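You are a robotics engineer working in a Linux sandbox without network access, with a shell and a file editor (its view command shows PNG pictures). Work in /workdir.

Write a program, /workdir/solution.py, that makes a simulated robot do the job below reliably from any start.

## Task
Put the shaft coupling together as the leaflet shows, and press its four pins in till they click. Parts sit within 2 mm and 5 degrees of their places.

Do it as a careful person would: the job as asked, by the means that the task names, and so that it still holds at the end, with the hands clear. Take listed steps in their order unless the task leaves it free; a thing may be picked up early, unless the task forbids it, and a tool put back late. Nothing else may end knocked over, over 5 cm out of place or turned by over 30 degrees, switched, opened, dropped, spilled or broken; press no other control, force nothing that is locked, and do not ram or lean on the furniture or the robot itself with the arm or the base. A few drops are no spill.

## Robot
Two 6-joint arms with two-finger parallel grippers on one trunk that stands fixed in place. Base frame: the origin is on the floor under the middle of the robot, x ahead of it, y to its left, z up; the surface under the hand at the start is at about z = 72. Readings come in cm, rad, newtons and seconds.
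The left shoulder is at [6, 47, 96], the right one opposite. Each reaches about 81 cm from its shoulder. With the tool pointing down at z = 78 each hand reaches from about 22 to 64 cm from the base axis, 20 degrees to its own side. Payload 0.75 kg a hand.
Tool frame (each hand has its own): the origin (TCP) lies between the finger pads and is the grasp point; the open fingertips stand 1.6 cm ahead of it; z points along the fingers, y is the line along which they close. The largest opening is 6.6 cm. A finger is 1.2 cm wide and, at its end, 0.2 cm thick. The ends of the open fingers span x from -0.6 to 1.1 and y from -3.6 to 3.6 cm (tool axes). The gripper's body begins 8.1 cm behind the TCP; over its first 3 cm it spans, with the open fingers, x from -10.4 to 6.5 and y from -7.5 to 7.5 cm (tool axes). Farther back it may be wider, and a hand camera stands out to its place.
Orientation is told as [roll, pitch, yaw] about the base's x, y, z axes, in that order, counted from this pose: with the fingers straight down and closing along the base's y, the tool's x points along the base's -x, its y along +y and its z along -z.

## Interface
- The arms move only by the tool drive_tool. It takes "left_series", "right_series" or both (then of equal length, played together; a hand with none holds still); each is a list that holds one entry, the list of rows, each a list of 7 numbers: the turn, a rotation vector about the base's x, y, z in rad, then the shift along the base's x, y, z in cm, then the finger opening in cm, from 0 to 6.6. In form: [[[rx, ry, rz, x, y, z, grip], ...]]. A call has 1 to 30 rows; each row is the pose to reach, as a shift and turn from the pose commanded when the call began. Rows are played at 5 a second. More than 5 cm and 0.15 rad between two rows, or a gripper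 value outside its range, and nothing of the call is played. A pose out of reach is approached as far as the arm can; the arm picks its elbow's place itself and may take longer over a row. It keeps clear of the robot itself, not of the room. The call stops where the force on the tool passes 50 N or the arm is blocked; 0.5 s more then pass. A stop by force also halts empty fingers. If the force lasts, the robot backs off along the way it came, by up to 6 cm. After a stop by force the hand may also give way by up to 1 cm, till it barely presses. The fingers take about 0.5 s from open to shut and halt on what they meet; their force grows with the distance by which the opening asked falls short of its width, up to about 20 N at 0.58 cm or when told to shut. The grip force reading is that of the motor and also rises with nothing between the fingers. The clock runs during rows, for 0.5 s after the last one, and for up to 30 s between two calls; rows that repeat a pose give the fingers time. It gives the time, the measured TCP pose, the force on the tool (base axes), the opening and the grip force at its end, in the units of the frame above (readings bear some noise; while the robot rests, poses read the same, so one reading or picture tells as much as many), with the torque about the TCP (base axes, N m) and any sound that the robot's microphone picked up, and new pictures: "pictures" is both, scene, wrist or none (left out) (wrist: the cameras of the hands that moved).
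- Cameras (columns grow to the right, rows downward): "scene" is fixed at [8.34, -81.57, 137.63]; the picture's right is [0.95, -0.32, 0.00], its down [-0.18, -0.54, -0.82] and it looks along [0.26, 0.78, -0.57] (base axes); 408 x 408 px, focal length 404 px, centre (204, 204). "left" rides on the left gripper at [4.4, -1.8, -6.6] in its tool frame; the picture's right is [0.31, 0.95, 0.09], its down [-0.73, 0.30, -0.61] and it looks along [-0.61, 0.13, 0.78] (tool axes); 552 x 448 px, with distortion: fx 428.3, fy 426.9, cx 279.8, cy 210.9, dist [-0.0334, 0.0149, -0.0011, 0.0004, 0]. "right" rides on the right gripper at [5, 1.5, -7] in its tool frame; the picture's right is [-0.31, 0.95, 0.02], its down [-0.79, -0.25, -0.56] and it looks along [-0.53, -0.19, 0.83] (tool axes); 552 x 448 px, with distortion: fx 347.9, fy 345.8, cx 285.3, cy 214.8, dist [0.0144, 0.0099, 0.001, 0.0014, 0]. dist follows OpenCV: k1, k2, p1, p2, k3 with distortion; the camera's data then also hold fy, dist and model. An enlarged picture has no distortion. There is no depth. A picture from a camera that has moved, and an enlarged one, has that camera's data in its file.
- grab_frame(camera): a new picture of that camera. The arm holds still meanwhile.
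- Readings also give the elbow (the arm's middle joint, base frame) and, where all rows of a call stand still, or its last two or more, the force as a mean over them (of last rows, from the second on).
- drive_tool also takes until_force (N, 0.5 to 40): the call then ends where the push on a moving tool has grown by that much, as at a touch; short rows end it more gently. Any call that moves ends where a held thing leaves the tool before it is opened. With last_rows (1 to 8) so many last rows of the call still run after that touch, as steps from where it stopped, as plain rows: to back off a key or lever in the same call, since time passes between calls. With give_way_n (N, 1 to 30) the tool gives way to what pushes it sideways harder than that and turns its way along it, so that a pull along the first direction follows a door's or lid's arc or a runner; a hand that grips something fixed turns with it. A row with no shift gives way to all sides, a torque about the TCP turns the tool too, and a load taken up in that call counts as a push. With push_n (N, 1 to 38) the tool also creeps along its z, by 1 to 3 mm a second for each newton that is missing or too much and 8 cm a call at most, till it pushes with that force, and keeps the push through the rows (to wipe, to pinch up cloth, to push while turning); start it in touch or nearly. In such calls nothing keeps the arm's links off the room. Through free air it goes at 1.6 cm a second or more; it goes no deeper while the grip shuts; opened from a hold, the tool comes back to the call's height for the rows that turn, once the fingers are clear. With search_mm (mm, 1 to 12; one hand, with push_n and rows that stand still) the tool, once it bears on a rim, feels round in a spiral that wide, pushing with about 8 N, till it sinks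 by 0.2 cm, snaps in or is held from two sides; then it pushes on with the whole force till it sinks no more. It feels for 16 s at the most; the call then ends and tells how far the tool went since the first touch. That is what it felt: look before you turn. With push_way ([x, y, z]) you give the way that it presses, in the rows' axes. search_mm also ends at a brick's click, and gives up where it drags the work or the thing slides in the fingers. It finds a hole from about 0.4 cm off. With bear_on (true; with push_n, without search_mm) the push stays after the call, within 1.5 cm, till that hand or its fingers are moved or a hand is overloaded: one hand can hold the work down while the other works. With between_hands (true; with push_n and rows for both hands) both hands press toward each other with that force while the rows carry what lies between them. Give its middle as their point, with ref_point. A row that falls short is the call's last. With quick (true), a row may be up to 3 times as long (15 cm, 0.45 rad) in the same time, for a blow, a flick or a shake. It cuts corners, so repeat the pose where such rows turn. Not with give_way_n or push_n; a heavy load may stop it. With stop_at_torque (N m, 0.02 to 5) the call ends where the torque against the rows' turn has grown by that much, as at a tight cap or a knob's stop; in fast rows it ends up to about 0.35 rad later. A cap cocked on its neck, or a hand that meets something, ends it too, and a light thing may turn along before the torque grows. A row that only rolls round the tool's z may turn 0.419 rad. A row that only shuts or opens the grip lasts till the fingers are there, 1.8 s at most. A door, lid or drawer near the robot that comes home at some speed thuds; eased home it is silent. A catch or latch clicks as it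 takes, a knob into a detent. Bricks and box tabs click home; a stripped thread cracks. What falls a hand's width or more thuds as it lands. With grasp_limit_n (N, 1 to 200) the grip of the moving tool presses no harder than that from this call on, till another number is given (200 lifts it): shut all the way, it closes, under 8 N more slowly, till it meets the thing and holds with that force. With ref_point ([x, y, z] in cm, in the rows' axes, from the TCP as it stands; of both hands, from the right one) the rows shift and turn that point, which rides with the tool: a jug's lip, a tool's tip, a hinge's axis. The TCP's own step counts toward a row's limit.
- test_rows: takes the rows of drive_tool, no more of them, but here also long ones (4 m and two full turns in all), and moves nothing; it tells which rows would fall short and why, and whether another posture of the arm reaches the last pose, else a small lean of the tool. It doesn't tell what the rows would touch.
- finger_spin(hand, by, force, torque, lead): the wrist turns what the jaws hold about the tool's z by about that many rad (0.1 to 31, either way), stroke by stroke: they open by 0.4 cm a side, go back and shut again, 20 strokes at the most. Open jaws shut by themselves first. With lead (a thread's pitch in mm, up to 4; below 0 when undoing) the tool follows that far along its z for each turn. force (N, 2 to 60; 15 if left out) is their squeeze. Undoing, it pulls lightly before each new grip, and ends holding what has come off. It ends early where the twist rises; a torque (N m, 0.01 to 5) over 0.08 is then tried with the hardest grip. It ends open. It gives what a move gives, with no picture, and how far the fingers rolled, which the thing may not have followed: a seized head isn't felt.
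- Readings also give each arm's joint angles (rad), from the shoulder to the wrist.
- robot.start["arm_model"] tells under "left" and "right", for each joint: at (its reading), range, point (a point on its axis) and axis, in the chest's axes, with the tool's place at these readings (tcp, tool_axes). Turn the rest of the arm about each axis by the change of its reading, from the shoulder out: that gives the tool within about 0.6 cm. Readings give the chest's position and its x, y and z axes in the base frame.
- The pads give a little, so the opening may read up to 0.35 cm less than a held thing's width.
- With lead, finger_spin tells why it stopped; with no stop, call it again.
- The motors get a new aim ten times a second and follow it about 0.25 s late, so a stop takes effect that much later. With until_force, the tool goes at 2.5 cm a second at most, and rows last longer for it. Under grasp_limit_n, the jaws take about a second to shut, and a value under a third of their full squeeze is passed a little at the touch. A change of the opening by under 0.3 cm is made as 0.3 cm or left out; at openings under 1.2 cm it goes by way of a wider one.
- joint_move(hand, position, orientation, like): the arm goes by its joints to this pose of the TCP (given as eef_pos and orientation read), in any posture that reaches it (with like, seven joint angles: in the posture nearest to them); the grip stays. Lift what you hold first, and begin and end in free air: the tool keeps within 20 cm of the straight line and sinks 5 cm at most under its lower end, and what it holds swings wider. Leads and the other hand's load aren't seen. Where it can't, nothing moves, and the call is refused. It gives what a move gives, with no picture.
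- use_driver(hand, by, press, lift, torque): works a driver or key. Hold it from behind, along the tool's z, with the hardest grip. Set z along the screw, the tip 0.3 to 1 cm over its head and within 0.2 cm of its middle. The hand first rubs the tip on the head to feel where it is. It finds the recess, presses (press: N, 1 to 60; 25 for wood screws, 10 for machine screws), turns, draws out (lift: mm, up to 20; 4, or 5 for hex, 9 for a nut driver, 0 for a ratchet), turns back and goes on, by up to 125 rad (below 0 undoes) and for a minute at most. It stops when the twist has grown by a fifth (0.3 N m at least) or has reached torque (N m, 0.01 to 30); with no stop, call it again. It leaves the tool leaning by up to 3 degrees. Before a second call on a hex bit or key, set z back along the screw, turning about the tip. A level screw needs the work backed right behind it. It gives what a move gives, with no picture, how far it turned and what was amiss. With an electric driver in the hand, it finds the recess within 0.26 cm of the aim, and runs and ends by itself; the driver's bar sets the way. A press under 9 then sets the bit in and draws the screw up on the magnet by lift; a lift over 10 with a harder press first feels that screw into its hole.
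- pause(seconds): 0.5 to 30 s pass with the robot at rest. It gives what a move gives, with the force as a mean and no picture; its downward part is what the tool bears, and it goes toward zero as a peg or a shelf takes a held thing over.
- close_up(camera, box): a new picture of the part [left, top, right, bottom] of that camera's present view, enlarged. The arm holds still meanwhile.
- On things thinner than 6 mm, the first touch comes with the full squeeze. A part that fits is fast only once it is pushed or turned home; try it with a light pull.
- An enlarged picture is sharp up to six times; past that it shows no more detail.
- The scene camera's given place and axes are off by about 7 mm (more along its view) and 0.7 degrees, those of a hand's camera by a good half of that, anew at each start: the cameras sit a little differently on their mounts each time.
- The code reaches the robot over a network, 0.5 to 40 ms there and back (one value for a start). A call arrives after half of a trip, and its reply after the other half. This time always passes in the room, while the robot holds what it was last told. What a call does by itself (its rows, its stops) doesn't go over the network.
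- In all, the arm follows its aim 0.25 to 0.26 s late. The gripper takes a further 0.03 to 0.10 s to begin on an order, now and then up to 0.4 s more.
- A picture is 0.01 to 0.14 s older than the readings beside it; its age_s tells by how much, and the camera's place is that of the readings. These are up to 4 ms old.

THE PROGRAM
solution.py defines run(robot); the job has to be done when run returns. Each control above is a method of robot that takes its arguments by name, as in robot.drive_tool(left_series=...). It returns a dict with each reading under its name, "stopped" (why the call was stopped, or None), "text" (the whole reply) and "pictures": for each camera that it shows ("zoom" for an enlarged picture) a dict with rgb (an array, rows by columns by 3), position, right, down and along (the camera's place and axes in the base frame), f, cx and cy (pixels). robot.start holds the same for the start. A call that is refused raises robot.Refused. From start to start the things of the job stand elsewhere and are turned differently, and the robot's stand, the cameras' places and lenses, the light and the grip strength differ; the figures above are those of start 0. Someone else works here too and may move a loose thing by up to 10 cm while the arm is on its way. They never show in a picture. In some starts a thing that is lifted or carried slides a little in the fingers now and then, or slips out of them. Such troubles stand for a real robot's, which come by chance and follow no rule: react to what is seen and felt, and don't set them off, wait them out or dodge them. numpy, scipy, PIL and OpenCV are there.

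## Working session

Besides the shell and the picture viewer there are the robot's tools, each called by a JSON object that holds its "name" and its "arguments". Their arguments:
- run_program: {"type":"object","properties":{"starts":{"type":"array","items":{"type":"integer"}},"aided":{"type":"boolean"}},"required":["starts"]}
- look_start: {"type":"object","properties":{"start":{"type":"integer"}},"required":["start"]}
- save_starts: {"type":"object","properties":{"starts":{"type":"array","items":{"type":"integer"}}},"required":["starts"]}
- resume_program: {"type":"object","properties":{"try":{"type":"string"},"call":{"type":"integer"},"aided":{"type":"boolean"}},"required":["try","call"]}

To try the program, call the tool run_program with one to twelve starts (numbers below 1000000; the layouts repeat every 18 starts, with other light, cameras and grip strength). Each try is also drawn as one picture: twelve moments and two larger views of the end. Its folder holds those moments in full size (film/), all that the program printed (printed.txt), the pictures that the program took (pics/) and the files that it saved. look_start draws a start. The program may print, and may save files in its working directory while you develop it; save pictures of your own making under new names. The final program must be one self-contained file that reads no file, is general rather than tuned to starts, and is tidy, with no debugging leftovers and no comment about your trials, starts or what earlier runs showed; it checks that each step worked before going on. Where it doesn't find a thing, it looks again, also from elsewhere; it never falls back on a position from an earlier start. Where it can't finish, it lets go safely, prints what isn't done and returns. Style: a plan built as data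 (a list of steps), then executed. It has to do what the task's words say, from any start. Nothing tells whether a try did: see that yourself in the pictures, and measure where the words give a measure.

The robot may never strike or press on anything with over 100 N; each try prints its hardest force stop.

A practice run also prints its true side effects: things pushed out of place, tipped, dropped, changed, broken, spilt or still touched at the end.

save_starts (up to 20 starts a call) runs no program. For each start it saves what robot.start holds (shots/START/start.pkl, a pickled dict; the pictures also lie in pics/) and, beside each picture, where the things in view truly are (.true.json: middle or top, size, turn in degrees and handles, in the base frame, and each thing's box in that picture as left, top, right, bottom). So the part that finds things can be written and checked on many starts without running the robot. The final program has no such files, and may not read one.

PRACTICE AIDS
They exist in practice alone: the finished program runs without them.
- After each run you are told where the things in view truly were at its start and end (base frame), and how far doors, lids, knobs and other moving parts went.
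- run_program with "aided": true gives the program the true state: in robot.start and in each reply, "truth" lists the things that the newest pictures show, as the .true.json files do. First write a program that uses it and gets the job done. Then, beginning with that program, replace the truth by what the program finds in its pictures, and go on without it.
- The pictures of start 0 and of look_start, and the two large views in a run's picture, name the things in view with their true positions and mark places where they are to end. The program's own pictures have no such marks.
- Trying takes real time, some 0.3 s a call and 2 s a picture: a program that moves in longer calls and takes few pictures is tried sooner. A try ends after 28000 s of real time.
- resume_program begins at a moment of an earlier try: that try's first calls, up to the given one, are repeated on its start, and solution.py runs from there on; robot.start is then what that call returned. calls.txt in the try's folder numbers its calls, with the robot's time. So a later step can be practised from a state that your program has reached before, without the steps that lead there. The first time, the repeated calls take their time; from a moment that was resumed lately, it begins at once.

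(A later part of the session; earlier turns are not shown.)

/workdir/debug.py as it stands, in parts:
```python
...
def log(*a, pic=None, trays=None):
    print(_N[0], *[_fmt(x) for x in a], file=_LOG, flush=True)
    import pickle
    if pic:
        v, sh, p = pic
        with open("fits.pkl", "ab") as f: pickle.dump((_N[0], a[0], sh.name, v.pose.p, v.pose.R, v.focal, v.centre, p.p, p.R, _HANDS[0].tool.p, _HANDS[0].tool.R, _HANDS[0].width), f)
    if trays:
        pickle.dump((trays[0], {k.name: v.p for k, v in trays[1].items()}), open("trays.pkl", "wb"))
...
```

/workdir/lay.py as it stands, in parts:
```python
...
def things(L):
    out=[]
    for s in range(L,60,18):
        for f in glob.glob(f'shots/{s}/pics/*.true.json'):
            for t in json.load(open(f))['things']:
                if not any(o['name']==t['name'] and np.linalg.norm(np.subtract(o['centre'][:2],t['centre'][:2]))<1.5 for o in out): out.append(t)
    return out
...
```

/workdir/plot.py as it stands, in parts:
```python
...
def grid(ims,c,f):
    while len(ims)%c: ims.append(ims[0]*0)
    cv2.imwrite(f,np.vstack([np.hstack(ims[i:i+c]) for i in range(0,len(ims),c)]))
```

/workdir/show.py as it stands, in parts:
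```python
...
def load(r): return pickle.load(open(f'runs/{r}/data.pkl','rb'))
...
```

```bash
cd /workdir && cat > lg.sh <<'E'
#!/bin/bash
# lg.sh run from-pattern nlines [grep -v pattern]
sed -n "/$2/,\$p" runs/$1/log.txt | sed -E 's/; bush r3\.[3-7] z[-+]0\.[01] t[0-2]//g; s/coupling //; s/  +/ /g; s/\[ /[/g' | grep -Ev "${4:-^$}" | cut -c1-190 | head -$3
E
chmod +x lg.sh; ./lg.sh 019_start2 "press pin 1" 90 "spot|settle"; echo; ./lg.sh 019_start5 "press bush 1" 34
```

```text
373 ===== press pin 1 in till it clicks
380 inspect [None None None None] T half[33.0, -1.9, 75.0]/177/0; hub r0.1 z-0.0 t0 y0
387 stance 3 [-59.58 4.58]
401 load pin 0.71 [0.57 0.05 4.74] [-0.09 -0.01 -1. ] 1.46
404 load pin 0.73 [0.58 0.05 4.73] [-0.09 -0.02 -1. ] 1.46
414 inserted short 0.09 T half[33.0, -1.9, 75.0]/177/0; hub r0.1 z-0.0 t0 y0; pin r3.4 z+1.4 t1
424 press 3.00 [0.12 -0.03 2.22] [3.00 -3.10 4.20] T half[33.0, -1.9, 75.0]/177/0; hub r0.1 z-0.0 t0 y0; pin r3.5 z+1.0 t2
425 press 3.00 [0.14 -0.07 2.2 ] [-4.00 8.40 4.10] T half[33.0, -1.9, 75.0]/177/0; hub r0.1 z-0.0 t0 y0; pin r3.5 z+1.0 t1
426 press 6.00 [0.01 0.02 2. ] [3.30 -7.10 7.10] T half[33.0, -1.9, 75.0]/177/0; hub r0.1 z-0.0 t0 y0; pin r3.4 z+0.8 t2
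427 press 6.00 [0.03 -0.03 2.01] [-1.70 2.50 4.10] T half[33.0, -1.9, 75.0]/177/0; hub r0.1 z-0.0 t0 y0; pin r3.4 z+0.8 t1
428 press 9.00 [0.04 -0.05 1.95] [-4.20 7.20 6.30] T half[33.0, -1.9, 75.0]/177/0; hub r0.1 z-0.0 t0 y0; pin r3.5 z+0.7 t1
429 press 12.00 [0.06 0.06 1.76] [-3.30 3.00 10.20] T half[33.0, -1.9, 75.0]/177/0; hub r0.1 z-0.0 t0 y0; pin r3.4 z+0.5 t2
430 press 12.00 [0.06 0.07 1.57] [3.00 -7.10 10.40] T half[33.0, -1.9, 75.0]/177/0; hub r0.1 z-0.0 t0 y0; pin r3.4 z+0.4 t2
431 press 12.00 [0.09 0.02 1.34] [-4.00 4.70 7.80] T half[33.0, -1.9, 75.0]/177/0; hub r0.1 z-0.0 t0 y0; pin r3.5 z+0.1 t1
432 heard snap
432 press 12.00 [0.08 -0.01 1.16] [2.40 -5.30 13.50] T half[33.0, -1.9, 75.0]/177/0; hub r0.1 z-0.0 t0 y0; pin r3.5 z+0.0 t1
434 ===== press pin 1 in till it clicks
440 inspect [None None None 1.18] T half[33.0, -1.9, 75.0]/177/0; hub r0.1 z-0.0 t0 y0; pin r3.5 z+0.0 t0
440 ===== press pin 2 in till it clicks
444 inspect [None None None 1.18] T half[33.0, -1.9, 75.0]/177/0; hub r0.1 z-0.0 t0 y0; pin r3.5 z+0.0 t0
451 stance 0 [-103.86 0. ]
464 load pin 0.71 [0.08 0.06 4.59] [0.01 -0.02 -1. ] 1.46
467 load pin 0.71 [0.09 0.05 4.6 ] [0. -0.02 -1. ] 1.46
470 inserted short 0.09 T half[33.0, -1.9, 75.0]/177/0; hub r0.1 z-0.0 t0 y0; pin r3.5 z+1.4 t1; pin r3.5 z+0.0 t0
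481 press 3.00 [0.02 -0.02 2.26] [2.40 -3.20 3.20] T half[33.0, -1.9, 75.0]/177/0; hub r0.1 z-0.0 t0 y0; pin r3.5 z+1.0 t1; pin r3.5 z+0.0 t0
482 press 3.00 [0.06 -0.13 2.18] [-1.50 4.30 4.30] T half[33.0, -1.9, 75.0]/177/0; hub r0.1 z-0.0 t0 y0; pin r3.5 z+1.0 t1; pin r3.5 z+0.0 t0
483 press 6.00 [0.08 -0.07 2. ] [1.50 -4.30 2.90] T half[33.0, -1.9, 75.0]/177/0; hub r0.1 z-0.0 t0 y0; pin r3.5 z+0.8 t1; pin r3.5 z+0.0 t0
484 press 6.00 [0.07 -0.12 1.86] [-3.60 5.30 5.90] T half[33.0, -1.9, 75.0]/177/0; hub r0.1 z-0.0 t0 y0; pin r3.5 z+0.6 t1; pin r3.5 z+0.0 t0
485 press 6.00 [0.06 -0.06 1.49] [2.20 -5.90 4.60] T half[33.0, -1.9, 75.0]/177/0; hub r0.1 z-0.0 t0 y0; pin r3.5 z+0.3 t1; pin r3.5 z+0.0 t0
486 press 6.00 [0.06 -0.11 1.4 ] [-1.30 2.30 5.90] T half[33.0, -1.9, 75.0]/177/0; hub r0.1 z-0.0 t0 y0; pin r3.5 z+0.2 t0; pin r3.5 z+0.0 t0
487 heard snap
487 press 9.00 [0.06 -0.07 1.18] [-2.10 0.20 9.40] T half[33.0, -1.9, 75.0]/177/0; hub r0.1 z-0.0 t0 y0; pin r3.5 z+0.0 t0; pin r3.5 z+0.0 t0
489 ===== press pin 2 in till it clicks
495 inspect [1.18 None None 1.18] T half[33.0, -1.9, 75.0]/177/0; hub r0.1 z-0.0 t0 y0; pin r3.5 z+0.0 t0; pin r3.5 z+0.0 t0
495 ===== press pin 3 in till it clicks
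499 inspect [1.18 None None 1.18] T half[33.0, -1.9, 75.0]/177/0; hub r0.1 z-0.0 t0 y0; pin r3.5 z+0.0 t0; pin r3.5 z+0.0 t0
506 stance 1 [-61.49 0. ]
519 load pin 0.67 [0.43 0.01 4.77] [-0.01 -0. -1. ] 1.46
522 load pin 0.64 [0.44 0.01 4.76] [-0.02 -0. -1. ] 1.46
525 inserted short 0.05 T half[33.0, -1.9, 75.0]/177/0; hub r0.1 z-0.0 t0 y0; pin r3.5 z+0.0 t0; pin r3.6 z+1.3 t1; pin r3.5 z+0.0 t0
534 press 3.00 [-0.05 -0.05 2.52] [-2.90 6.30 4.30] T half[33.0, -1.9, 75.0]/177/0; hub r0.1 z-0.0 t0 y0; pin r3.5 z+0.0 t0; pin r3.5 z+1.3 t1; pin r3.5 z+0.0 t0
535 press 6.00 [-0.03 -0.06 2.45] [-1.50 1.20 4.20] T half[33.0, -1.9, 75.0]/177/0; hub r0.1 z-0.0 t0 y0; pin r3.5 z+0.0 t0; pin r3.5 z+1.2 t1; pin r3.5 z+0.0 t0
536 press 9.00 [0.02 0.01 2.12] [1.30 -2.10 6.40] T half[33.0, -1.9, 75.0]/177/0; hub r0.1 z-0.0 t0 y0; pin r3.5 z+0.0 t0; pin r3.6 z+0.9 t0; pin r3.5 z+0.0 t0
537 press 9.00 [0.02 0.03 2.07] [-2.40 3.80 8.30] T half[33.0, -1.9, 75.0]/177/0; hub r0.1 z-0.0 t0 y0; pin r3.5 z+0.0 t0; pin r3.6 z+0.8 t1; pin r3.5 z+0.0 t0
538 press 12.00 [0.03 0.02 1.84] [-0.70 2.00 8.70] T half[33.0, -1.9, 75.0]/177/0; hub r0.1 z-0.0 t0 y0; pin r3.5 z+0.0 t0; pin r3.6 z+0.6 t0; pin r3.5 z+0.0 t0
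539 press 12.00 [0. 0.02 1.46] [-0.90 1.80 7.20] T half[33.0, -1.9, 75.0]/177/0; hub r0.1 z-0.0 t0 y0; pin r3.5 z+0.0 t0; pin r3.6 z+0.2 t1; pin r3.5 z+0.0 t0
540 heard snap
540 press 12.00 [0.03 0.03 1.21] [-0.80 0.10 9.00] T half[33.0, -1.9, 75.0]/177/0; hub r0.1 z-0.0 t0 y0; pin r3.5 z+0.0 t0; pin r3.6 z+0.0 t0; pin r3.5 z+0.0 t0
542 ===== press pin 3 in till it clicks
548 inspect [1.18 1.35 None 1.15] T half[33.0, -1.9, 75.0]/177/0; hub r0.1 z-0.0 t0 y0; pin r3.5 z+0.0 t0; pin r3.6 z+0.0 t0; pin r3.5 z+0.0 t0
557 press 3.00 [-0.01 -0.01 1.17] [0.50 -0.80 11.70] T half[33.0, -1.9, 75.0]/177/0; hub r0.1 z-0.0 t0 y0; pin r3.5 z+0.0 t0; pin r3.6 z+0.0 t0; pin r3.5 z+0.0 t0
558 press 6.00 [-0.01 -0.01 1.17] [-1.70 1.90 9.80] T half[33.0, -1.9, 75.0]/177/0; hub r0.1 z-0.0 t0 y0; pin r3.5 z+0.0 t0; pin r3.6 z+0.0 t0; pin r3.5 z+0.0 t0
559 press 9.00 [-0.01 -0.01 1.17] [-3.10 4.50 10.80] T half[33.0, -1.9, 75.0]/177/0; hub r0.1 z-0.0 t0 y0; pin r3.5 z+0.0 t0; pin r3.5 z+0.0 t0; pin r3.5 z+0.0 t0
560 press 12.00 [0.01 -0.02 1.17] [-1.10 0.80 14.50] T half[33.0, -1.9, 75.0]/177/0; hub r0.1 z-0.0 t0 y0; pin r3.5 z+0.0 t0; pin r3.5 z+0.0 t0; pin r3.5 z+0.0 t0
561 press 14.00 [0.01 -0.01 1.17] [-3.60 3.60 16.10] T half[33.0, -1.9, 75.0]/177/0; hub r0.1 z-0.0 t0 y0; pin r3.5 z+0.0 t0; pin r3.5 z+0.0 t0; pin r3.5 z+0.0 t0
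562 press 16.00 [-0. -0.01 1.16] [-5.00 7.00 18.90] T half[33.0, -1.9, 75.0]/177/0; hub r0.1 z-0.0 t0 y0; pin r3.5 z+0.0 t0; pin r3.5 z+0.0 t0; pin r3.5 z+0.0 t0
563 press 18.00 [0.01 0. 1.16] [-1.90 2.00 23.70] T half[33.0, -1.9, 75.0]/177/0; hub r0.1 z-0.0 t0 y0; pin r3.5 z+0.0 t0; pin r3.5 z+0.0 t0; pin r3.5 z+0.0 t0
564 press 20.00 [0.01 -0. 1.16] [-1.80 3.20 23.20] T half[33.0, -1.9, 75.0]/177/0; hub r0.1 z-0.0 t0 y0; pin r3.5 z+0.0 t0; pin r3.5 z+0.0 t0; pin r3.5 z+0.0 t0
565 press 22.00 [0.02 0. 1.15] [-3.90 4.20 26.70] T half[33.0, -1.9, 75.0]/177/0; hub r0.1 z-0.0 t0 y0; pin r3.5 z+0.0 t0; pin r3.5 z+0.0 t0; pin r3.5 z+0.0 t0
566 press 24.00 [0.02 0.01 1.16] [-4.20 5.70 28.70] T half[33.0, -1.9, 75.0]/177/0; hub r0.1 z-0.0 t0 y0; pin r3.5 z+0.0 t0; pin r3.5 z+0.0 t0; pin r3.5 z+0.0 t0
567 press 26.00 [0.03 0. 1.15] [-3.90 4.70 30.80] T half[33.0, -1.9, 75.0]/177/0; hub r0.1 z-0.0 t0 y0; pin r3.5 z+0.0 t0; pin r3.5 z+0.0 t0; pin r3.5 z+0.0 t0
568 press 28.00 [0.03 0.01 1.15] [-6.80 8.20 32.10] T half[33.0, -1.9, 75.0]/177/0; hub r0.1 z-0.0 t0 y0; pin r3.5 z+0.0 t0; pin r3.5 z+0.0 t0; pin r3.5 z+0.0 t0
569 press 30.00 [0.05 0.01 1.14] [-4.80 2.90 36.40] T half[33.0, -1.9, 75.0]/177/0; hub r0.1 z-0.0 t0 y0; pin r3.5 z+0.0 t0; pin r3.5 z+0.0 t0; pin r3.5 z+0.0 t0
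570 press 32.00 [0.06 0.01 1.14] [-1.30 -1.00 43.40] T half[33.0, -1.9, 75.0]/177/0; hub r0.1 z-0.0 t0 y0; pin r3.5 z+0.0 t0; pin r3.5 z-0.1 t0; pin r3.5 z+0.0 t0
572 ===== press pin 3 in till it clicks
578 inspect [1.20 1.35 None 1.18] T half[33.0, -1.9, 75.0]/177/0; hub r0.0 z-0.0 t0 y0; pin r3.5 z+0.0 t0; pin r3.5 z+0.0 t0; pin r3.5 z+0.0 t0
591 press 3.00 [-0.06 0.03 1.21] [-2.20 2.20 6.40] T half[33.0, -1.9, 75.0]/177/0; hub r0.0 z-0.0 t0 y0; pin r3.5 z+0.0 t0; pin r3.5 z+0.0 t0; pin r3.5 z+0.0 t0
592 press 6.00 [-0.06 0.03 1.2 ] [-2.80 5.60 9.80] T half[33.0, -1.9, 75.0]/177/0; hub r0.0 z-0.0 t0 y0; pin r3.5 z+0.0 t0; pin r3.5 z+0.0 t0; pin r3.5 z+0.0 t0
593 press 9.00 [-0.05 0.03 1.2 ] [-4.70 5.40 11.80] T half[33.0, -1.9, 75.0]/177/0; hub r0.0 z-0.0 t0 y0; pin r3.5 z+0.0 t0; pin r3.5 z+0.0 t0; pin r3.5 z+0.0 t0
594 press 12.00 [-0.01 -0.02 1.19] [-4.00 3.70 15.10] T half[33.0, -1.9, 75.0]/177/0; hub r0.0 z-0.0 t0 y0; pin r3.5 z+0.0 t0; pin r3.5 z+0.0 t0; pin r3.5 z+0.0 t0
595 press 14.00 [-0.01 -0.02 1.18] [-2.50 1.70 18.80] T half[33.0, -1.9, 75.0]/177/0; hub r0.0 z-0.0 t0 y0; pin r3.5 z+0.0 t0; pin r3.5 z+0.0 t0; pin r3.5 z+0.0 t0
596 press 16.00 [0. -0.02 1.18] [-3.40 2.40 19.80] T half[33.0, -1.9, 75.0]/177/0; hub r0.0 z-0.0 t0 y0; pin r3.5 z+0.0 t0; pin r3.5 z+0.0 t0; pin r3.5 z+0.0 t0
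597 press 18.00 [0.01 -0.01 1.18] [-2.60 4.20 22.20] T half[33.0, -1.9, 75.0]/177/0; hub r0.0 z-0.0 t0 y0; pin r3.5 z+0.0 t0; pin r3.5 z+0.0 t0; pin r3.5 z+0.0 t0
598 press 20.00 [0.02 -0.01 1.18] [-1.10 0.10 26.30] T half[33.0, -1.9, 75.0]/177/0; hub r0.0 z-0.0 t0 y0; pin r3.5 z+0.0 t0; pin r3.5 z+0.0 t0; pin r3.5 z+0.0 t0
599 press 22.00 [0.02 -0.01 1.18] [-4.50 6.80 25.60] T half[33.0, -1.9, 75.0]/177/0; hub r0.0 z-0.0 t0 y0; pin r3.5 z+0.0 t0; pin r3.5 z+0.0 t0; pin r3.5 z+0.0 t0
600 press 24.00 [0.02 -0.01 1.17] [-3.30 3.60 27.20] T half[33.0, -1.9, 75.0]/177/0; hub r0.0 z-0.0 t0 y0; pin r3.5 z+0.0 t0; pin r3.5 z+0.0 t0; pin r3.5 z+0.0 t0
601 press 26.00 [0.04 -0.01 1.17] [-2.90 2.20 30.90] T half[33.0, -1.9, 75.0]/177/0; hub r0.0 z-0.0 t0 y0; pin r3.5 z+0.0 t0; pin r3.5 z+0.0 t0; pin r3.5 z+0.0 t0
602 press 28.00 [0.04 -0.01 1.17] [-6.70 8.80 32.60] T half[33.0, -1.9, 75.0]/177/0; hub r0.0 z-0.0 t0 y0; pin r3.5 z+0.0 t0; pin r3.5 z+0.0 t0; pin r3.5 z+0.0 t0
603 press 30.00 [0.05 0. 1.16] [-4.40 4.60 38.10] T half[33.0, -1.9, 75.0]/177/0; hub r0.0 z-0.0 t0 y0; pin r3.5 z+0.0 t0; pin r3.5 z+0.0 t0; pin r3.5 z+0.0 t0
604 press 32.00 [0.07 0. 1.18] [-1.70 -1.40 44.90] T half[33.0, -1.9, 75.0]/177/0; hub r0.0 z-0.0 t0 y0; pin r3.5 z+0.0 t0; pin r3.5 z-0.1 t0; pin r3.5 z+0.0 t0
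606 ===== press pin 3 in till it clicks
612 inspect [1.18 1.35 None 1.15] T half[33.0, -1.9, 75.0]/177/0; hub r0.0 z-0.0 t0 y0; pin r3.5 z+0.0 t0; pin r3.5 z+0.0 t0; pin r3.5 z+0.0 t0
621 press 3.00 [0.11 -0.08 1.18] [-0.20 1.70 2.20] T half[33.0, -1.9, 75.0]/177/0; hub r0.0 z-0.0 t0 y0; pin r3.5 z+0.0 t0; pin r3.5 z+0.0 t0; pin r3.5 z+0.0 t0
622 press 3.00 [0.14 -0.1 1.17] [0.60 -0.30 4.30] T half[33.0, -1.9, 75.0]/177/0; hub r0.0 z-0.0 t0 y0; pin r3.5 z+0.0 t0; pin r3.5 z+0.0 t0; pin r3.5 z+0.0 t0
623 press 6.00 [0.15 -0.11 1.16] [1.30 -2.00 9.80] T half[33.0, -1.9, 75.0]/177/0; hub r0.0 z-0.0 t0 y0; pin r3.5 z+0.0 t0; pin r3.5 z+0.0 t0; pin r3.5 z+0.0 t0
624 press 9.00 [0.15 -0.11 1.16] [-0.80 2.20 12.20] T half[33.0, -1.9, 75.0]/177/0; hub r0.0 z-0.0 t0 y0; pin r3.5 z+0.0 t0; pin r3.5 z+0.0 t0; pin r3.5 z+0.0 t0
625 press 12.00 [0.16 -0.1 1.16] [0.30 -1.20 11.30] T half[33.0, -1.9, 75.0]/177/0; hub r0.0 z-0.0 t0 y0; pin r3.5 z+0.0 t0; pin r3.5 z+0.0 t0; pin r3.5 z+0.0 t0
626 press 14.00 [0.16 -0.1 1.15] [-2.60 2.40 13.30] T half[33.0, -1.9, 75.0]/177/0; hub r0.0 z-0.0 t0 y0; pin r3.5 z+0.0 t0; pin r3.5 z+0.0 t0; pin r3.5 z+0.0 t0
627 press 16.00 [0.18 -0.09 1.15] [1.20 -4.50 18.10] T half[33.0, -1.9, 75.0]/177/0; hub r0.0 z-0.0 t0 y0; pin r3.5 z+0.0 t0; pin r3.5 z+0.0 t0; pin r3.5 z+0.0 t0
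628 press 18.00 [0.17 -0.1 1.15] [-4.40 5.30 20.70] T half[33.0, -1.9, 75.0]/177/0; hub r0.0 z-0.0 t0 y0; pin r3.5 z+0.0 t0; pin r3.5 z+0.0 t0; pin r3.5 z+0.0 t0

30 ===== press bush 1 into the half
35 spot half 0.70 [55.31 -7.1 71.87] off [0.9 1.58 0.14] lean [-1.66 0.89]
36 spot half 0.71 [55. -7.51 71.91] off [-0.11 -0.02 -0. ] lean [-0.01 0.08]
37 inspect [None None None None] T half[54.7, -7.8, 75.7]/102/0
42 spot half 0.80 [54.9 -6.25 71.98] off [-0.08 1.26 0.08] lean [-1.47 -0. ]
42 work spot [54.9 -6.59 71.92] [36.9 -2.59 71.92]
45 spot half 0.84 [54.74 -6.62 72.08] off [-0.16 -0.03 0.16] lean [-0.1 0.23]
48 spot half 0.83 [54.7 -6.64 72.05] off [0.01 0.01 -0.03] lean [0.07 -0.01]
49 settle 0 [0.01 0. 0.07] spare 2.50
51 drag 2.00 0.29 [-2.23 0.15 -0.03 0. 0.01 -0.02] T half[52.5, -7.8, 75.7]/100/0
52 drag 2.17 -0.22 [-4.79 1.16 -0.02 0.01 0.01 -0.01] T half[50.0, -6.8, 75.7]/100/0
53 drag 2.04 -0.14 [-7.37 1.74 -0.02 0.01 0.02 -0.01] T half[47.5, -6.3, 75.7]/100/0
54 drag 1.96 -0.21 [-10.02 2.33 -0.01 0.01 0.02 -0.01] T half[44.9, -5.7, 75.7]/99/0
55 drag 1.83 0.17 [-12.34 2.64 -0.03 0.01 0.01 -0.01] T half[42.6, -5.5, 75.7]/99/0
56 drag 1.93 -0.21 [-14.94 3.43 -0.05 0.01 0.02 -0.01] T half[40.1, -4.7, 75.7]/98/0
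57 drag 1.80 -0.12 [-17.52 3.92 -0.04 0.01 0.02 -0.02] T half[37.6, -4.3, 75.7]/98/0
65 spot half 0.79 [37.31 -2.48 71.82] off [0.25 0.12 -0.17] lean [-1.64 -0.55]
65 ===== press bush 1 into the half
70 spot half 0.67 [37.34 -4.36 71.68] off [-0.09 -1.5 -0.11] lean [0.75 -1.33]
71 spot half 0.69 [37.55 -4.29 71.67] off [-0.11 -0.1 0.01] lean [-0.01 0.07]
72 inspect [None None None None] T half[37.6, -4.3, 75.7]/98/0
77 spot half 0.79 [37.37 -3. 71.77] off [-0.16 1.3 0.09] lean [0.27 0.09]
77 work spot [37.35 -2.93 71.78] None
77 ===== press bush 1 into the half
82 spot half 0.67 [37.63 -4.27 71.76] off [0.28 -1.34 -0.02] lean [0.11 0.03]
83 spot half 0.69 [37.55 -4.25 71.67] off [-0.07 -0. -0.09] lean [-0.12 -0.12]
84 inspect [None None None None] T half[37.6, -4.3, 75.7]/98/0
89 spot half 0.80 [37.38 -2.97 71.78] off [-0.19 1.31 0.11] lean [-0.02 -0.04]
89 work spot [37.39 -2.97 71.78] None
89 ===== press bush 1 into the half
94 spot half 0.67 [37.62 -4.27 71.71] off [0.23 -1.3 -0.07] lean [0.08 0.13]
95 spot half 0.69 [37.62 -4.22 71.65] off [0.03 0.03 -0.05] lean [-0.03 -0.09]
96 inspect [None None None None] T half[37.6, -4.3, 75.7]/98/0
101 spot half 0.79 [37.41 -2.97 71.78] off [-0.23 1.26 0.12] lean [0.03 0.05]
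```

```bash
cd /workdir && ./lg.sh 019_start6 "press pin 1" 18; echo;  ./lg.sh 019_start13 "press bush 2" 20;  ./lg.sh 019_start13 "press pin 1" 70 "spot|settle|press [0-9]"
```

```text
347 ===== press pin 1 in till it clicks
353 spot hub 0.76 [43.04 -2.87 77.44] off [0.54 -0.52 0.07] lean [-0.43 0.96]
354 spot hub 0.78 [42.9 -2.92 77.38] off [-0. 0.01 -0.05] lean [0.01 -0. ]
355 inspect [None None None None] T half[42.7, -2.9, 76.2]/-57/0; hub r0.1 z-0.1 t0 y-1
359 spot pin 0.72 [45.26 20.76 72.29] off [-0.3 0.03 -0.4 ] lean [-0.12 -0.87]
362 spot pin 0.76 [45.22 21.5 72.69] off [-0.46 0.8 0.18] lean [-0.32 -0.69]
362 stance 0 [-48.2 20.63]
365 spot pin 0.73 [45.11 20.93 72.45] off [-0.27 -0.49 -0.25] lean [-0.34 0.11]
368 spot pin 0.76 [45.21 20.86 72.53] off [0.12 -0.02 0.07] lean [0.11 0.1 ]
369 settle 0 [0.04 -0.06 0.07] spare 20.30
375 load pin 0.78 [1.53 -0.02 4.53] [-0.36 0.01 -0.93] 1.46
376 spot hub 0.00 [43.31 -3.13 76.2 ] off [0.41 -0.21 -1.18] lean [-0. -0.]
377 spot hub 0.00 [43.25 -3.07 76.44] off [0.35 -0.15 -0.94] lean [-0. -0.]
377 SETBACK the hub is not where it was T half[42.7, -2.9, 76.2]/-57/0; hub r0.1 z-0.1 t0 y-1; pin r3.4 z+7.8 t1
377 ===== press pin 1 in till it clicks
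390 spot hub 0.78 [43.02 -3.12 77.29] off [0.13 -0.2 -0.09] lean [0.52 1.48]
391 spot hub 0.80 [42.8 -3.04 77.26] off [-0. 0. 0.] lean [-0.01 -0.06]
392 inspect [None None None None] T half[42.7, -2.9, 76.2]/-57/0; hub r0.1 z-0.1 t0 y-1

139 ===== press bush 2 into the half
141 spot half 0.75 [31.15 -11.4 72.04] off [-0.01 0.02 0. ] lean [-0.01 -0.04]
142 spot half 0.75 [31.11 -11.3 72.18] off [-0.05 0.1 0.13] lean [-0.21 -0.12]
143 inspect [None None None 0.48] T half[31.6, -10.6, 75.9]/-22/0; bush r3.5 z+0.1 t7
146 spot half 0.71 [30.96 -11.43 72.21] off [-0.18 -0.08 0.02] lean [0.44 -0.23]
148 spot half 0.71 [31.01 -11.37 72.25] off [0.01 -0. 0.02] lean [-0.07 0.03]
153 settle 3 [-0.01 -0.02 0.04] spare 1.80
155 press 3.00 [-0.02 -0.01 0.38] [-0.70 2.90 6.40] T half[31.7, -10.7, 75.9]/-22/0; bush r3.5 z+0.1 t6
156 press 6.00 [-0.01 -0.01 0.38] [-1.10 2.80 6.40] T half[31.7, -10.7, 75.9]/-22/0; bush r3.5 z+0.1 t6
157 press 9.00 [-0.04 0.02 0.37] [2.50 -3.40 9.50] T half[31.7, -10.7, 75.9]/-22/0; bush r3.5 z+0.1 t6
158 press 12.00 [-0.18 0.1 0.32] [2.10 -5.40 11.00] T half[31.7, -10.7, 75.9]/-22/0; bush r3.5 z+0.1 t6
159 press 14.00 [-0.21 0.16 0.3 ] [0.50 -1.20 12.30] T half[31.7, -10.7, 75.9]/-22/0; bush r3.4 z+0.1 t7
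160 press 16.00 [-0.21 0.15 0.29] [-0.20 1.20 14.40] T half[31.7, -10.7, 75.9]/-22/0; bush r3.4 z+0.1 t7
161 press 18.00 [-0.22 0.16 0.27] [0.60 -3.10 16.20] T half[31.7, -10.7, 75.9]/-22/0; bush r3.4 z+0.1 t8
162 press 20.00 [-0.26 0.22 0.15] [4.00 -8.20 22.40] T half[31.7, -10.6, 75.9]/-22/01
163 press 20.00 [-0.23 0.22 0.25] [-2.00 3.20 20.40] T half[31.7, -10.6, 75.9]/-22/0; bush r3.5 z-0.0 t7
164 press 22.00 [-0.3 0.27 0.24] [4.20 -11.10 24.90] T half[31.7, -10.6, 75.9]/-22/0; bush r3.5 z-0.0 t7
165 press 24.00 [-0.3 0.29 0.23] [-1.80 3.90 24.50] T half[31.7, -10.6, 75.9]/-22/0; bush r3.5 z-0.0 t7
166 press 26.00 [-0.34 0.37 0.2 ] [-0.50 0.60 26.50] T half[31.6, -10.5, 75.9]/-22/0; bush r3.5 z-0.0 t7
167 press 28.00 [-0.34 0.35 0.19] [0.10 -5.60 34.50] T half[31.6, -10.5, 75.9]/-22/0; bush r3.5 z-0.0 t6
410 ===== press pin 1 in till it clicks
417 inspect [None None None None] T half[31.3, -10.0, 75.9]/-27/0; hub r0.1 z+0.9 t4 y0; bush r3.6 z-0.0 t6; bush r3.7 z+1.0 t36
424 stance 0 [51.09 0. ]
437 load pin 0.79 [0.14 0. 4.76] [0.01 -0. -1. ] 1.46
440 load pin 0.80 [0.14 0.01 4.75] [0.01 -0. -1. ] 1.46
450 inserted short -0.16 T half[31.3, -10.0, 75.9]/-27/0; hub r0.1 z+0.9 t4 y0; bush r3.6 z-0.0 t6; bush r3.7 z+1.0 t36; pin r3.5 z+1.8 t4
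479 ===== press pin 1 in till it clicks
485 inspect [1.13 None 0.78 None] T half[31.4, -10.0, 75.9]/-27/0; hub r0.0 z+0.8 t4 y0; bush r3.5 z-0.0 t6; bush r3.7 z+0.9 t35; pin r3.4 z+0.6 t1
485 ===== press pin 2 in till it clicks
489 inspect [1.10 None 0.83 None] T half[31.4, -10.0, 75.9]/-27/0; hub r0.0 z+0.8 t4 y0; bush r3.5 z-0.0 t6; bush r3.7 z+0.9 t35; pin r3.4 z+0.6 t1
489 ===== press pin 3 in till it clicks
493 inspect [1.13 None 0.85 None] T half[31.4, -10.0, 75.9]/-27/0; hub r0.0 z+0.8 t4 y0; bush r3.5 z-0.0 t6; bush r3.7 z+0.9 t35; pin r3.4 z+0.6 t1
502 stance 1 [77.18 0. ]
515 load pin 0.76 [0.03 0.02 4.65] [0. -0.01 -1. ] 1.46
518 load pin 0.73 [0.04 0.02 4.65] [0. -0.01 -1. ] 1.46
523 inserted short -0.09 T half[31.4, -10.0, 75.9]/-27/0; hub r0.0 z+0.8 t4 y0; bush r3.5 z-0.0 t6; bush r3.7 z+0.9 t35; pin r3.4 z+1.9 t4; pin r3.4 z+0.6 t1
556 ===== press pin 3 in till it clicks
562 inspect [1.18 1.15 None None] T half[31.4, -10.0, 75.9]/-27/0; hub r0.0 z+0.7 t4 y-1; bush r3.4 z-0.0 t6; bush r3.7 z+0.8 t28; pin r3.5 z+0.6 t1; pin r3.4 z+0.6 t2
573 stance 2 [49.34 0. ]
587 load pin 0.80 [0.52 -0.02 4.84] [-0.01 0. -1. ] 1.45
590 load pin 0.71 [0.51 -0.02 4.86] [-0.01 0. -1. ] 1.45
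593 inserted short 0.34 T half[31.4, -10.0, 75.9]/-27/0; hub r0.0 z+0.7 t4 y-1; bush r3.4 z-0.0 t6; bush r3.7 z+0.8 t27; pin r3.5 z+0.6 t1; pin r3.4 z+2.7 t7; pin r3.4 z+0.6 t1
618 ===== press pin 3 in till it clicks
624 inspect [1.35 1.30 2.90 None] T half[31.4, -10.0, 75.9]/-28/0; hub r0.0 z+0.5 t3 y0; bush r3.4 z-0.0 t6; bush r3.6 z+0.5 t9; pin r3.5 z+0.6 t1; pin r3.5 z+2.1 t5; pin r3.4 z+0.6 t1
649 ===== press pin 3 in till it clicks
655 inspect [1.15 1.43 3.00 None] T half[31.4, -10.2, 75.9]/-29/0; hub r0.1 z+0.3 t3 y0; bush r3.4 z-0.0 t6; bush r3.5 z+0.4 t4; pin r3.5 z+0.6 t0; pin r3.4 z+1.9 t5; pin r3.4 z+0.2 t1
679 heard snap
681 ===== press pin 3 in till it clicks
687 inspect [1.23 1.18 3.35 None] T half[31.4, -10.2, 75.9]/-29/0; hub r0.0 z+0.2 t3 y0; bush r3.4 z-0.0 t6; bush r3.5 z+0.3 t3; pin r3.5 z+0.1 t1; pin r3.4 z+1.9 t7; pin r3.4 z+0.2 t1
712 heard snap
714 ===== press pin 3 in till it clicks
720 inspect [1.33 1.28 1.23 None] T half[31.4, -10.2, 75.9]/-29/0; hub r0.0 z-0.0 t1 y0; bush r3.4 z-0.0 t6; pin r3.5 z+0.1 t1; pin r3.5 z+0.1 t2; pin r3.5 z+0.2 t1
720 ===== press pin 4 in till it clicks
724 inspect [1.35 1.28 1.23 None] T half[31.4, -10.2, 75.9]/-29/0; hub r0.0 z-0.0 t1 y0; bush r3.4 z-0.0 t6; pin r3.5 z+0.1 t1; pin r3.5 z+0.1 t2; pin r3.5 z+0.2 t1
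738 heard snap
740 ===== press pin 4 in till it clicks
746 inspect [1.23 1.33 1.30 None] T half[31.5, -10.4, 75.9]/-30/0; hub r0.0 z-0.0 t1 y0; bush r3.5 z-0.0 t6; pin r3.5 z+0.1 t0; pin r3.5 z+0.1 t0; pin r3.5 z+0.0 t1
753 stance 3 [74.74 0. ]
766 load pin 0.72 [0.1 -0.06 4.52] [-0. 0.02 -1. ] 1.46
769 load pin 0.75 [0.09 -0.06 4.55] [-0.01 0.02 -1. ] 1.46
772 inserted short 0.08 T half[31.5, -10.4, 75.9]/-30/0; hub r0.0 z-0.0 t1 y0; bush r3.5 z-0.0 t6; pin r3.5 z+1.4 t1; pin r3.5 z+0.1 t0; pin r3.5 z+0.1 t0; pin r3.5 z+0.0 t1
790 heard snap
792 ===== press pin 4 in till it clicks
798 inspect [1.23 1.48 1.60 0.80] T half[31.5, -10.4, 75.9]/-30/0; hub r0.0 z-0.0 t1 y0; bush r3.5 z-0.0 t3; pin r3.5 z+0.0 t1; pin r3.5 z+0.1 t0; pin r3.5 z+0.1 t0; pin r3.5 z+0.0 t0
823 ===== press pin 4 in till it clicks
829 inspect [1.23 1.43 1.65 0.85] T half[31.5, -10.4, 75.9]/-30/0; hub r0.0 z-0.0 t1 y0; pin r3.5 z+0.0 t1; pin r3.5 z-0.1 t1; pin r3.5 z+0.1 t0; pin r3.5 z+0.0 t0
855 ===== press pin 4 in till it clicks
861 inspect [1.23 1.40 1.63 0.85] T half[31.5, -10.4, 75.9]/-30/0; hub r0.1 z-0.0 t1 y0; pin r3.4 z+0.0 t1; pin r3.5 z-0.1 t1; pin r3.5 z+0.1 t0; pin r3.5 z+0.0 t0
887 ===== press pin 4 in till it clicks
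893 inspect [1.23 1.43 1.63 0.85] T half[31.5, -10.4, 75.9]/-30/0; hub r0.1 z-0.0 t1 y0; pin r3.4 z+0.0 t0; pin r3.5 z-0.1 t1; pin r3.5 z+0.1 t0; pin r3.5 z+0.0 t0
918 ===== press pin 4 in till it clicks
924 inspect [1.23 1.43 1.68 0.85] T half[31.5, -10.3, 75.9]/-31/0; hub r0.0 z-0.0 t1 y1; pin r3.5 z+0.0 t0; pin r3.5 z-0.1 t1; pin r3.5 z+0.1 t0; pin r3.5 z+0.0 t0
```

```bash
cd /workdir && grep lens runs/019_start13/log.txt; ./lg.sh 019_start13 "stance" 175 "spot" | sed -E 's/T half\[[^]]*\]\/[-0-9]+\/[0-9]//; s/\] \[[-0-9. ]+\] ; /] /' | awk '!/ press [0-9]/ || (++n%3==0)' | sed '/put the hub/q'
```

```text
7 lens left 0.94 [ 0.67 -0.44 -0.41]
25 lens right 0.94 [ 0.19  0.17 -0.1 ]
84 stance 3 [-66.67 22.92]
92 settle 1 [-0.06 -0.03 -0.02] spare 22.80
97 load bush 0.58 [0.46 -0.02 2.74] [-0.38 0.01 -0.92] 1.84
99 settle 0 [0.03 -0.01 0.07] spare 2.50
100 load bush 0.56 [0.46 -0.02 2.74] [-0.38 0.01 -0.92] 1.84
109 settle 7 [0.04 0. 0.02] spare 2.60
110 inserted short 0.01 ; bush r3.6 z+1.3 t1
117 settle 0 [-0.05 0.06 -0.11] spare 2.00
121 press 6.00 [-0.12 -0.04 1.42] bush r3.4 z+1.1 t18
124 press 14.00 [-0.18 0.21 1.3 ] bush r3.4 z+1.0 t25
127 press 18.00 [-0.36 0.59 0.76] bush r3.4 z+0.7 t19
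130 press 18.00 [-0.39 0.65 0.02] [-1.90 4.50 22.90] 6
132 ===== press bush 1 into the half
139 inspect [None None None 0.35] ; bush r3.5 z+0.1 t7
139 ===== press bush 2 into the half
143 inspect [None None None 0.48] ; bush r3.5 z+0.1 t7
153 settle 3 [-0.01 -0.02 0.04] spare 1.80
157 press 9.00 [-0.04 0.02 0.37] bush r3.5 z+0.1 t6
160 press 16.00 [-0.21 0.15 0.29] bush r3.4 z+0.1 t7
163 press 20.00 [-0.23 0.22 0.25] bush r3.5 z-0.0 t7
166 press 26.00 [-0.34 0.37 0.2 ] bush r3.5 z-0.0 t7
169 press 32.00 [-0.44 0.51 0.18] bush r3.5 z-0.0 t6
171 ===== press bush 2 into the half
178 inspect [None None None 0.28] ; bush r3.5 z-0.0 t6
185 stance 0 [-27.47 16.04]
192 settle 0 [-0.07 -0.03 -0.04] spare 26.80
197 load bush 0.62 [0.39 0.03 3.01] [-0.23 -0. -0.97] 1.85
199 settle 0 [0.07 0.04 -0.04] spare 1.70
200 load bush 0.61 [0.39 0.03 3.02] [-0.23 -0. -0.97] 1.85
202 settle 0 [-0.04 -0.02 0. ] spare 1.80
203 inserted short 0.00 ; bush r3.3 z+1.5 t3; bush r3.5 z-0.0 t6
217 settle 7 [0.08 -0.06 0.04] spare 2.00
221 press 9.00 [-0.21 0.04 1.21] bush r3.6 z+1.0 t27; bush r3.5 z-0.0 t6
224 press 16.00 [-0.34 0.2 0.88] bush r3.6 z+0.9 t26; bush r3.5 z-0.0 t6
225 SETBACK stopped in row 4 (left hand): the held thing left the tool; the commanded pose is now the measured one ; bush r3.6 z+0.4 t17; bush r3.5 z-0.0 t6
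225 ===== press bush 2 into the half
232 inspect [0.30 None None 0.30] ; bush r3.5 z-0.0 t6
232 ===== press bush 3 into the half
236 inspect [0.33 None None 0.30] ; bush r3.5 z-0.0 t6
246 stance 2 [-104.88 16.04]
253 settle 0 [0.06 -0.01 0.04] spare 17.80
258 load bush 0.63 [0.48 0.02 2.97] [-0.23 0. -0.97] 1.85
260 settle 0 [-0.14 -0.04 0.04] spare 1.60
261 load bush 0.64 [0.48 0.02 2.98] [-0.22 0. -0.97] 1.85
270 settle 7 [0.11 -0.05 0.13] spare 1.70
271 inserted short -0.07 ; bush r3.5 z-0.0 t6; bush r3.3 z+1.4 t7
279 settle 1 [0.04 -0.04 0.04] spare 2.10
283 press 6.00 [-0.12 0.2 0.7 ] bush r3.5 z-0.0 t6; bush r3.7 z+1.0 t33
286 press 9.00 [-0.06 0.06 0.58] bush r3.5 z-0.0 t6; bush r3.7 z+1.0 t33
289 press 16.00 [-0.1 0.07 0.61] bush r3.5 z-0.0 t6; bush r3.7 z+1.0 t34
292 press 22.00 [-0.11 0.07 0.61] bush r3.5 z-0.0 t6; bush r3.7 z+1.0 t34
295 press 28.00 [-0.15 0.1 0.6 ] bush r3.5 z-0.0 t6; bush r3.7 z+1.0 t35
299 ===== press bush 3 into the half
306 inspect [0.30 None -0.20 0.30] ; bush r3.5 z-0.0 t6; bush r3.7 z+1.0 t36
306 ===== press bush 4 into the half
310 inspect [0.30 None -0.20 0.30] ; bush r3.5 z-0.0 t6; bush r3.7 z+1.0 t36
317 stance 1 [-66.46 2.29]
324 settle 0 [-0.09 0.02 -0.04] spare 9.10
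329 load bush 0.54 [0.32 -0.01 2.8 ] [-0.03 0.01 -1. ] 1.84
331 settle 0 [-0.05 0.02 -0.06] spare 2.00
332 load bush 0.53 [0.32 -0.01 2.81] [-0.03 0.01 -1. ] 1.84
339 settle 5 [-0.01 -0.03 0.05] spare 2.00
340 inserted short -0.11 ; bush r3.5 z-0.0 t6; bush r3.7 z+1.0 t36; bush r3.6 z+1.3 t1
348 settle 1 [-0.04 -0.07 -0.01] spare 2.20
350 press 3.00 [-0. 0.02 1.39] bush r3.5 z-0.0 t6; bush r3.7 z+1.0 t36; bush r3.6 z+1.1 t2
353 press 9.00 [-0. 0.01 1.37] bush r3.5 z-0.0 t6; bush r3.7 z+1.0 t36; bush r3.6 z+1.1 t2
356 press 16.00 [-0.01 0. 1.18] bush r3.5 z-0.0 t6; bush r3.7 z+1.0 t36; bush r3.6 z+0.9 t2
359 press 20.00 [-0.01 -0.01 1.15] bush r3.5 z-0.0 t6; bush r3.7 z+1.0 t36; bush r3.6 z+0.9 t2
362 press 24.00 [-0. 0.02 0.76] bush r3.5 z-0.0 t6; bush r3.7 z+1.0 t36; bush r3.6 z+0.5 t2
365 press 28.00 [0. 0. 0.33] bush r3.5 z-0.0 t6; bush r3.7 z+1.0 t36
368 ===== press bush 4 into the half
375 inspect [0.30 0.23 -0.20 0.30] ; bush r3.5 z-0.0 t6; bush r3.7 z+1.0 t36
375 ===== put the hub on the shaft, its holes over the bushes
```

```bash
cd /workdir && cat > t2.py <<'E'
import sys,glob,pickle,cv2,numpy as np,lay,plot
ims=[]
for f in sys.argv[1:]:
    s=int(f.split('start')[1].split('/')[0]); trays,places=pickle.load(open(f,'rb'))
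    im=np.full((300,600,3),255,np.uint8); k=5; P=lambda x,y:(int(300-y*k),int(300-(x-10)*k))
    for t in lay.things(s%18):
        if 'tray' in t['name']:
            b=cv2.boxPoints((tuple(t['centre'][:2]),t['size'][:2],t['yaw'])); cv2.polylines(im,[np.array([P(*p) for p in b])],True,(0,0,0),2,cv2.LINE_AA)
    for t in trays: cv2.polylines(im,[np.array([P(*p[:2]) for p in t])],True,(0,0,255),1,cv2.LINE_AA)
    for n,p in places.items(): cv2.circle(im,P(*p[:2]),4,(255,0,0),-1)
    cv2.putText(im,str(s),(3,20),0,.6,(0,0,0)); ims.append(im)
plot.grid(ims,2,'v/a.png')
E
python3 t2.py runs/01[89]*/trays.pkl
```

```text
(no output)
```

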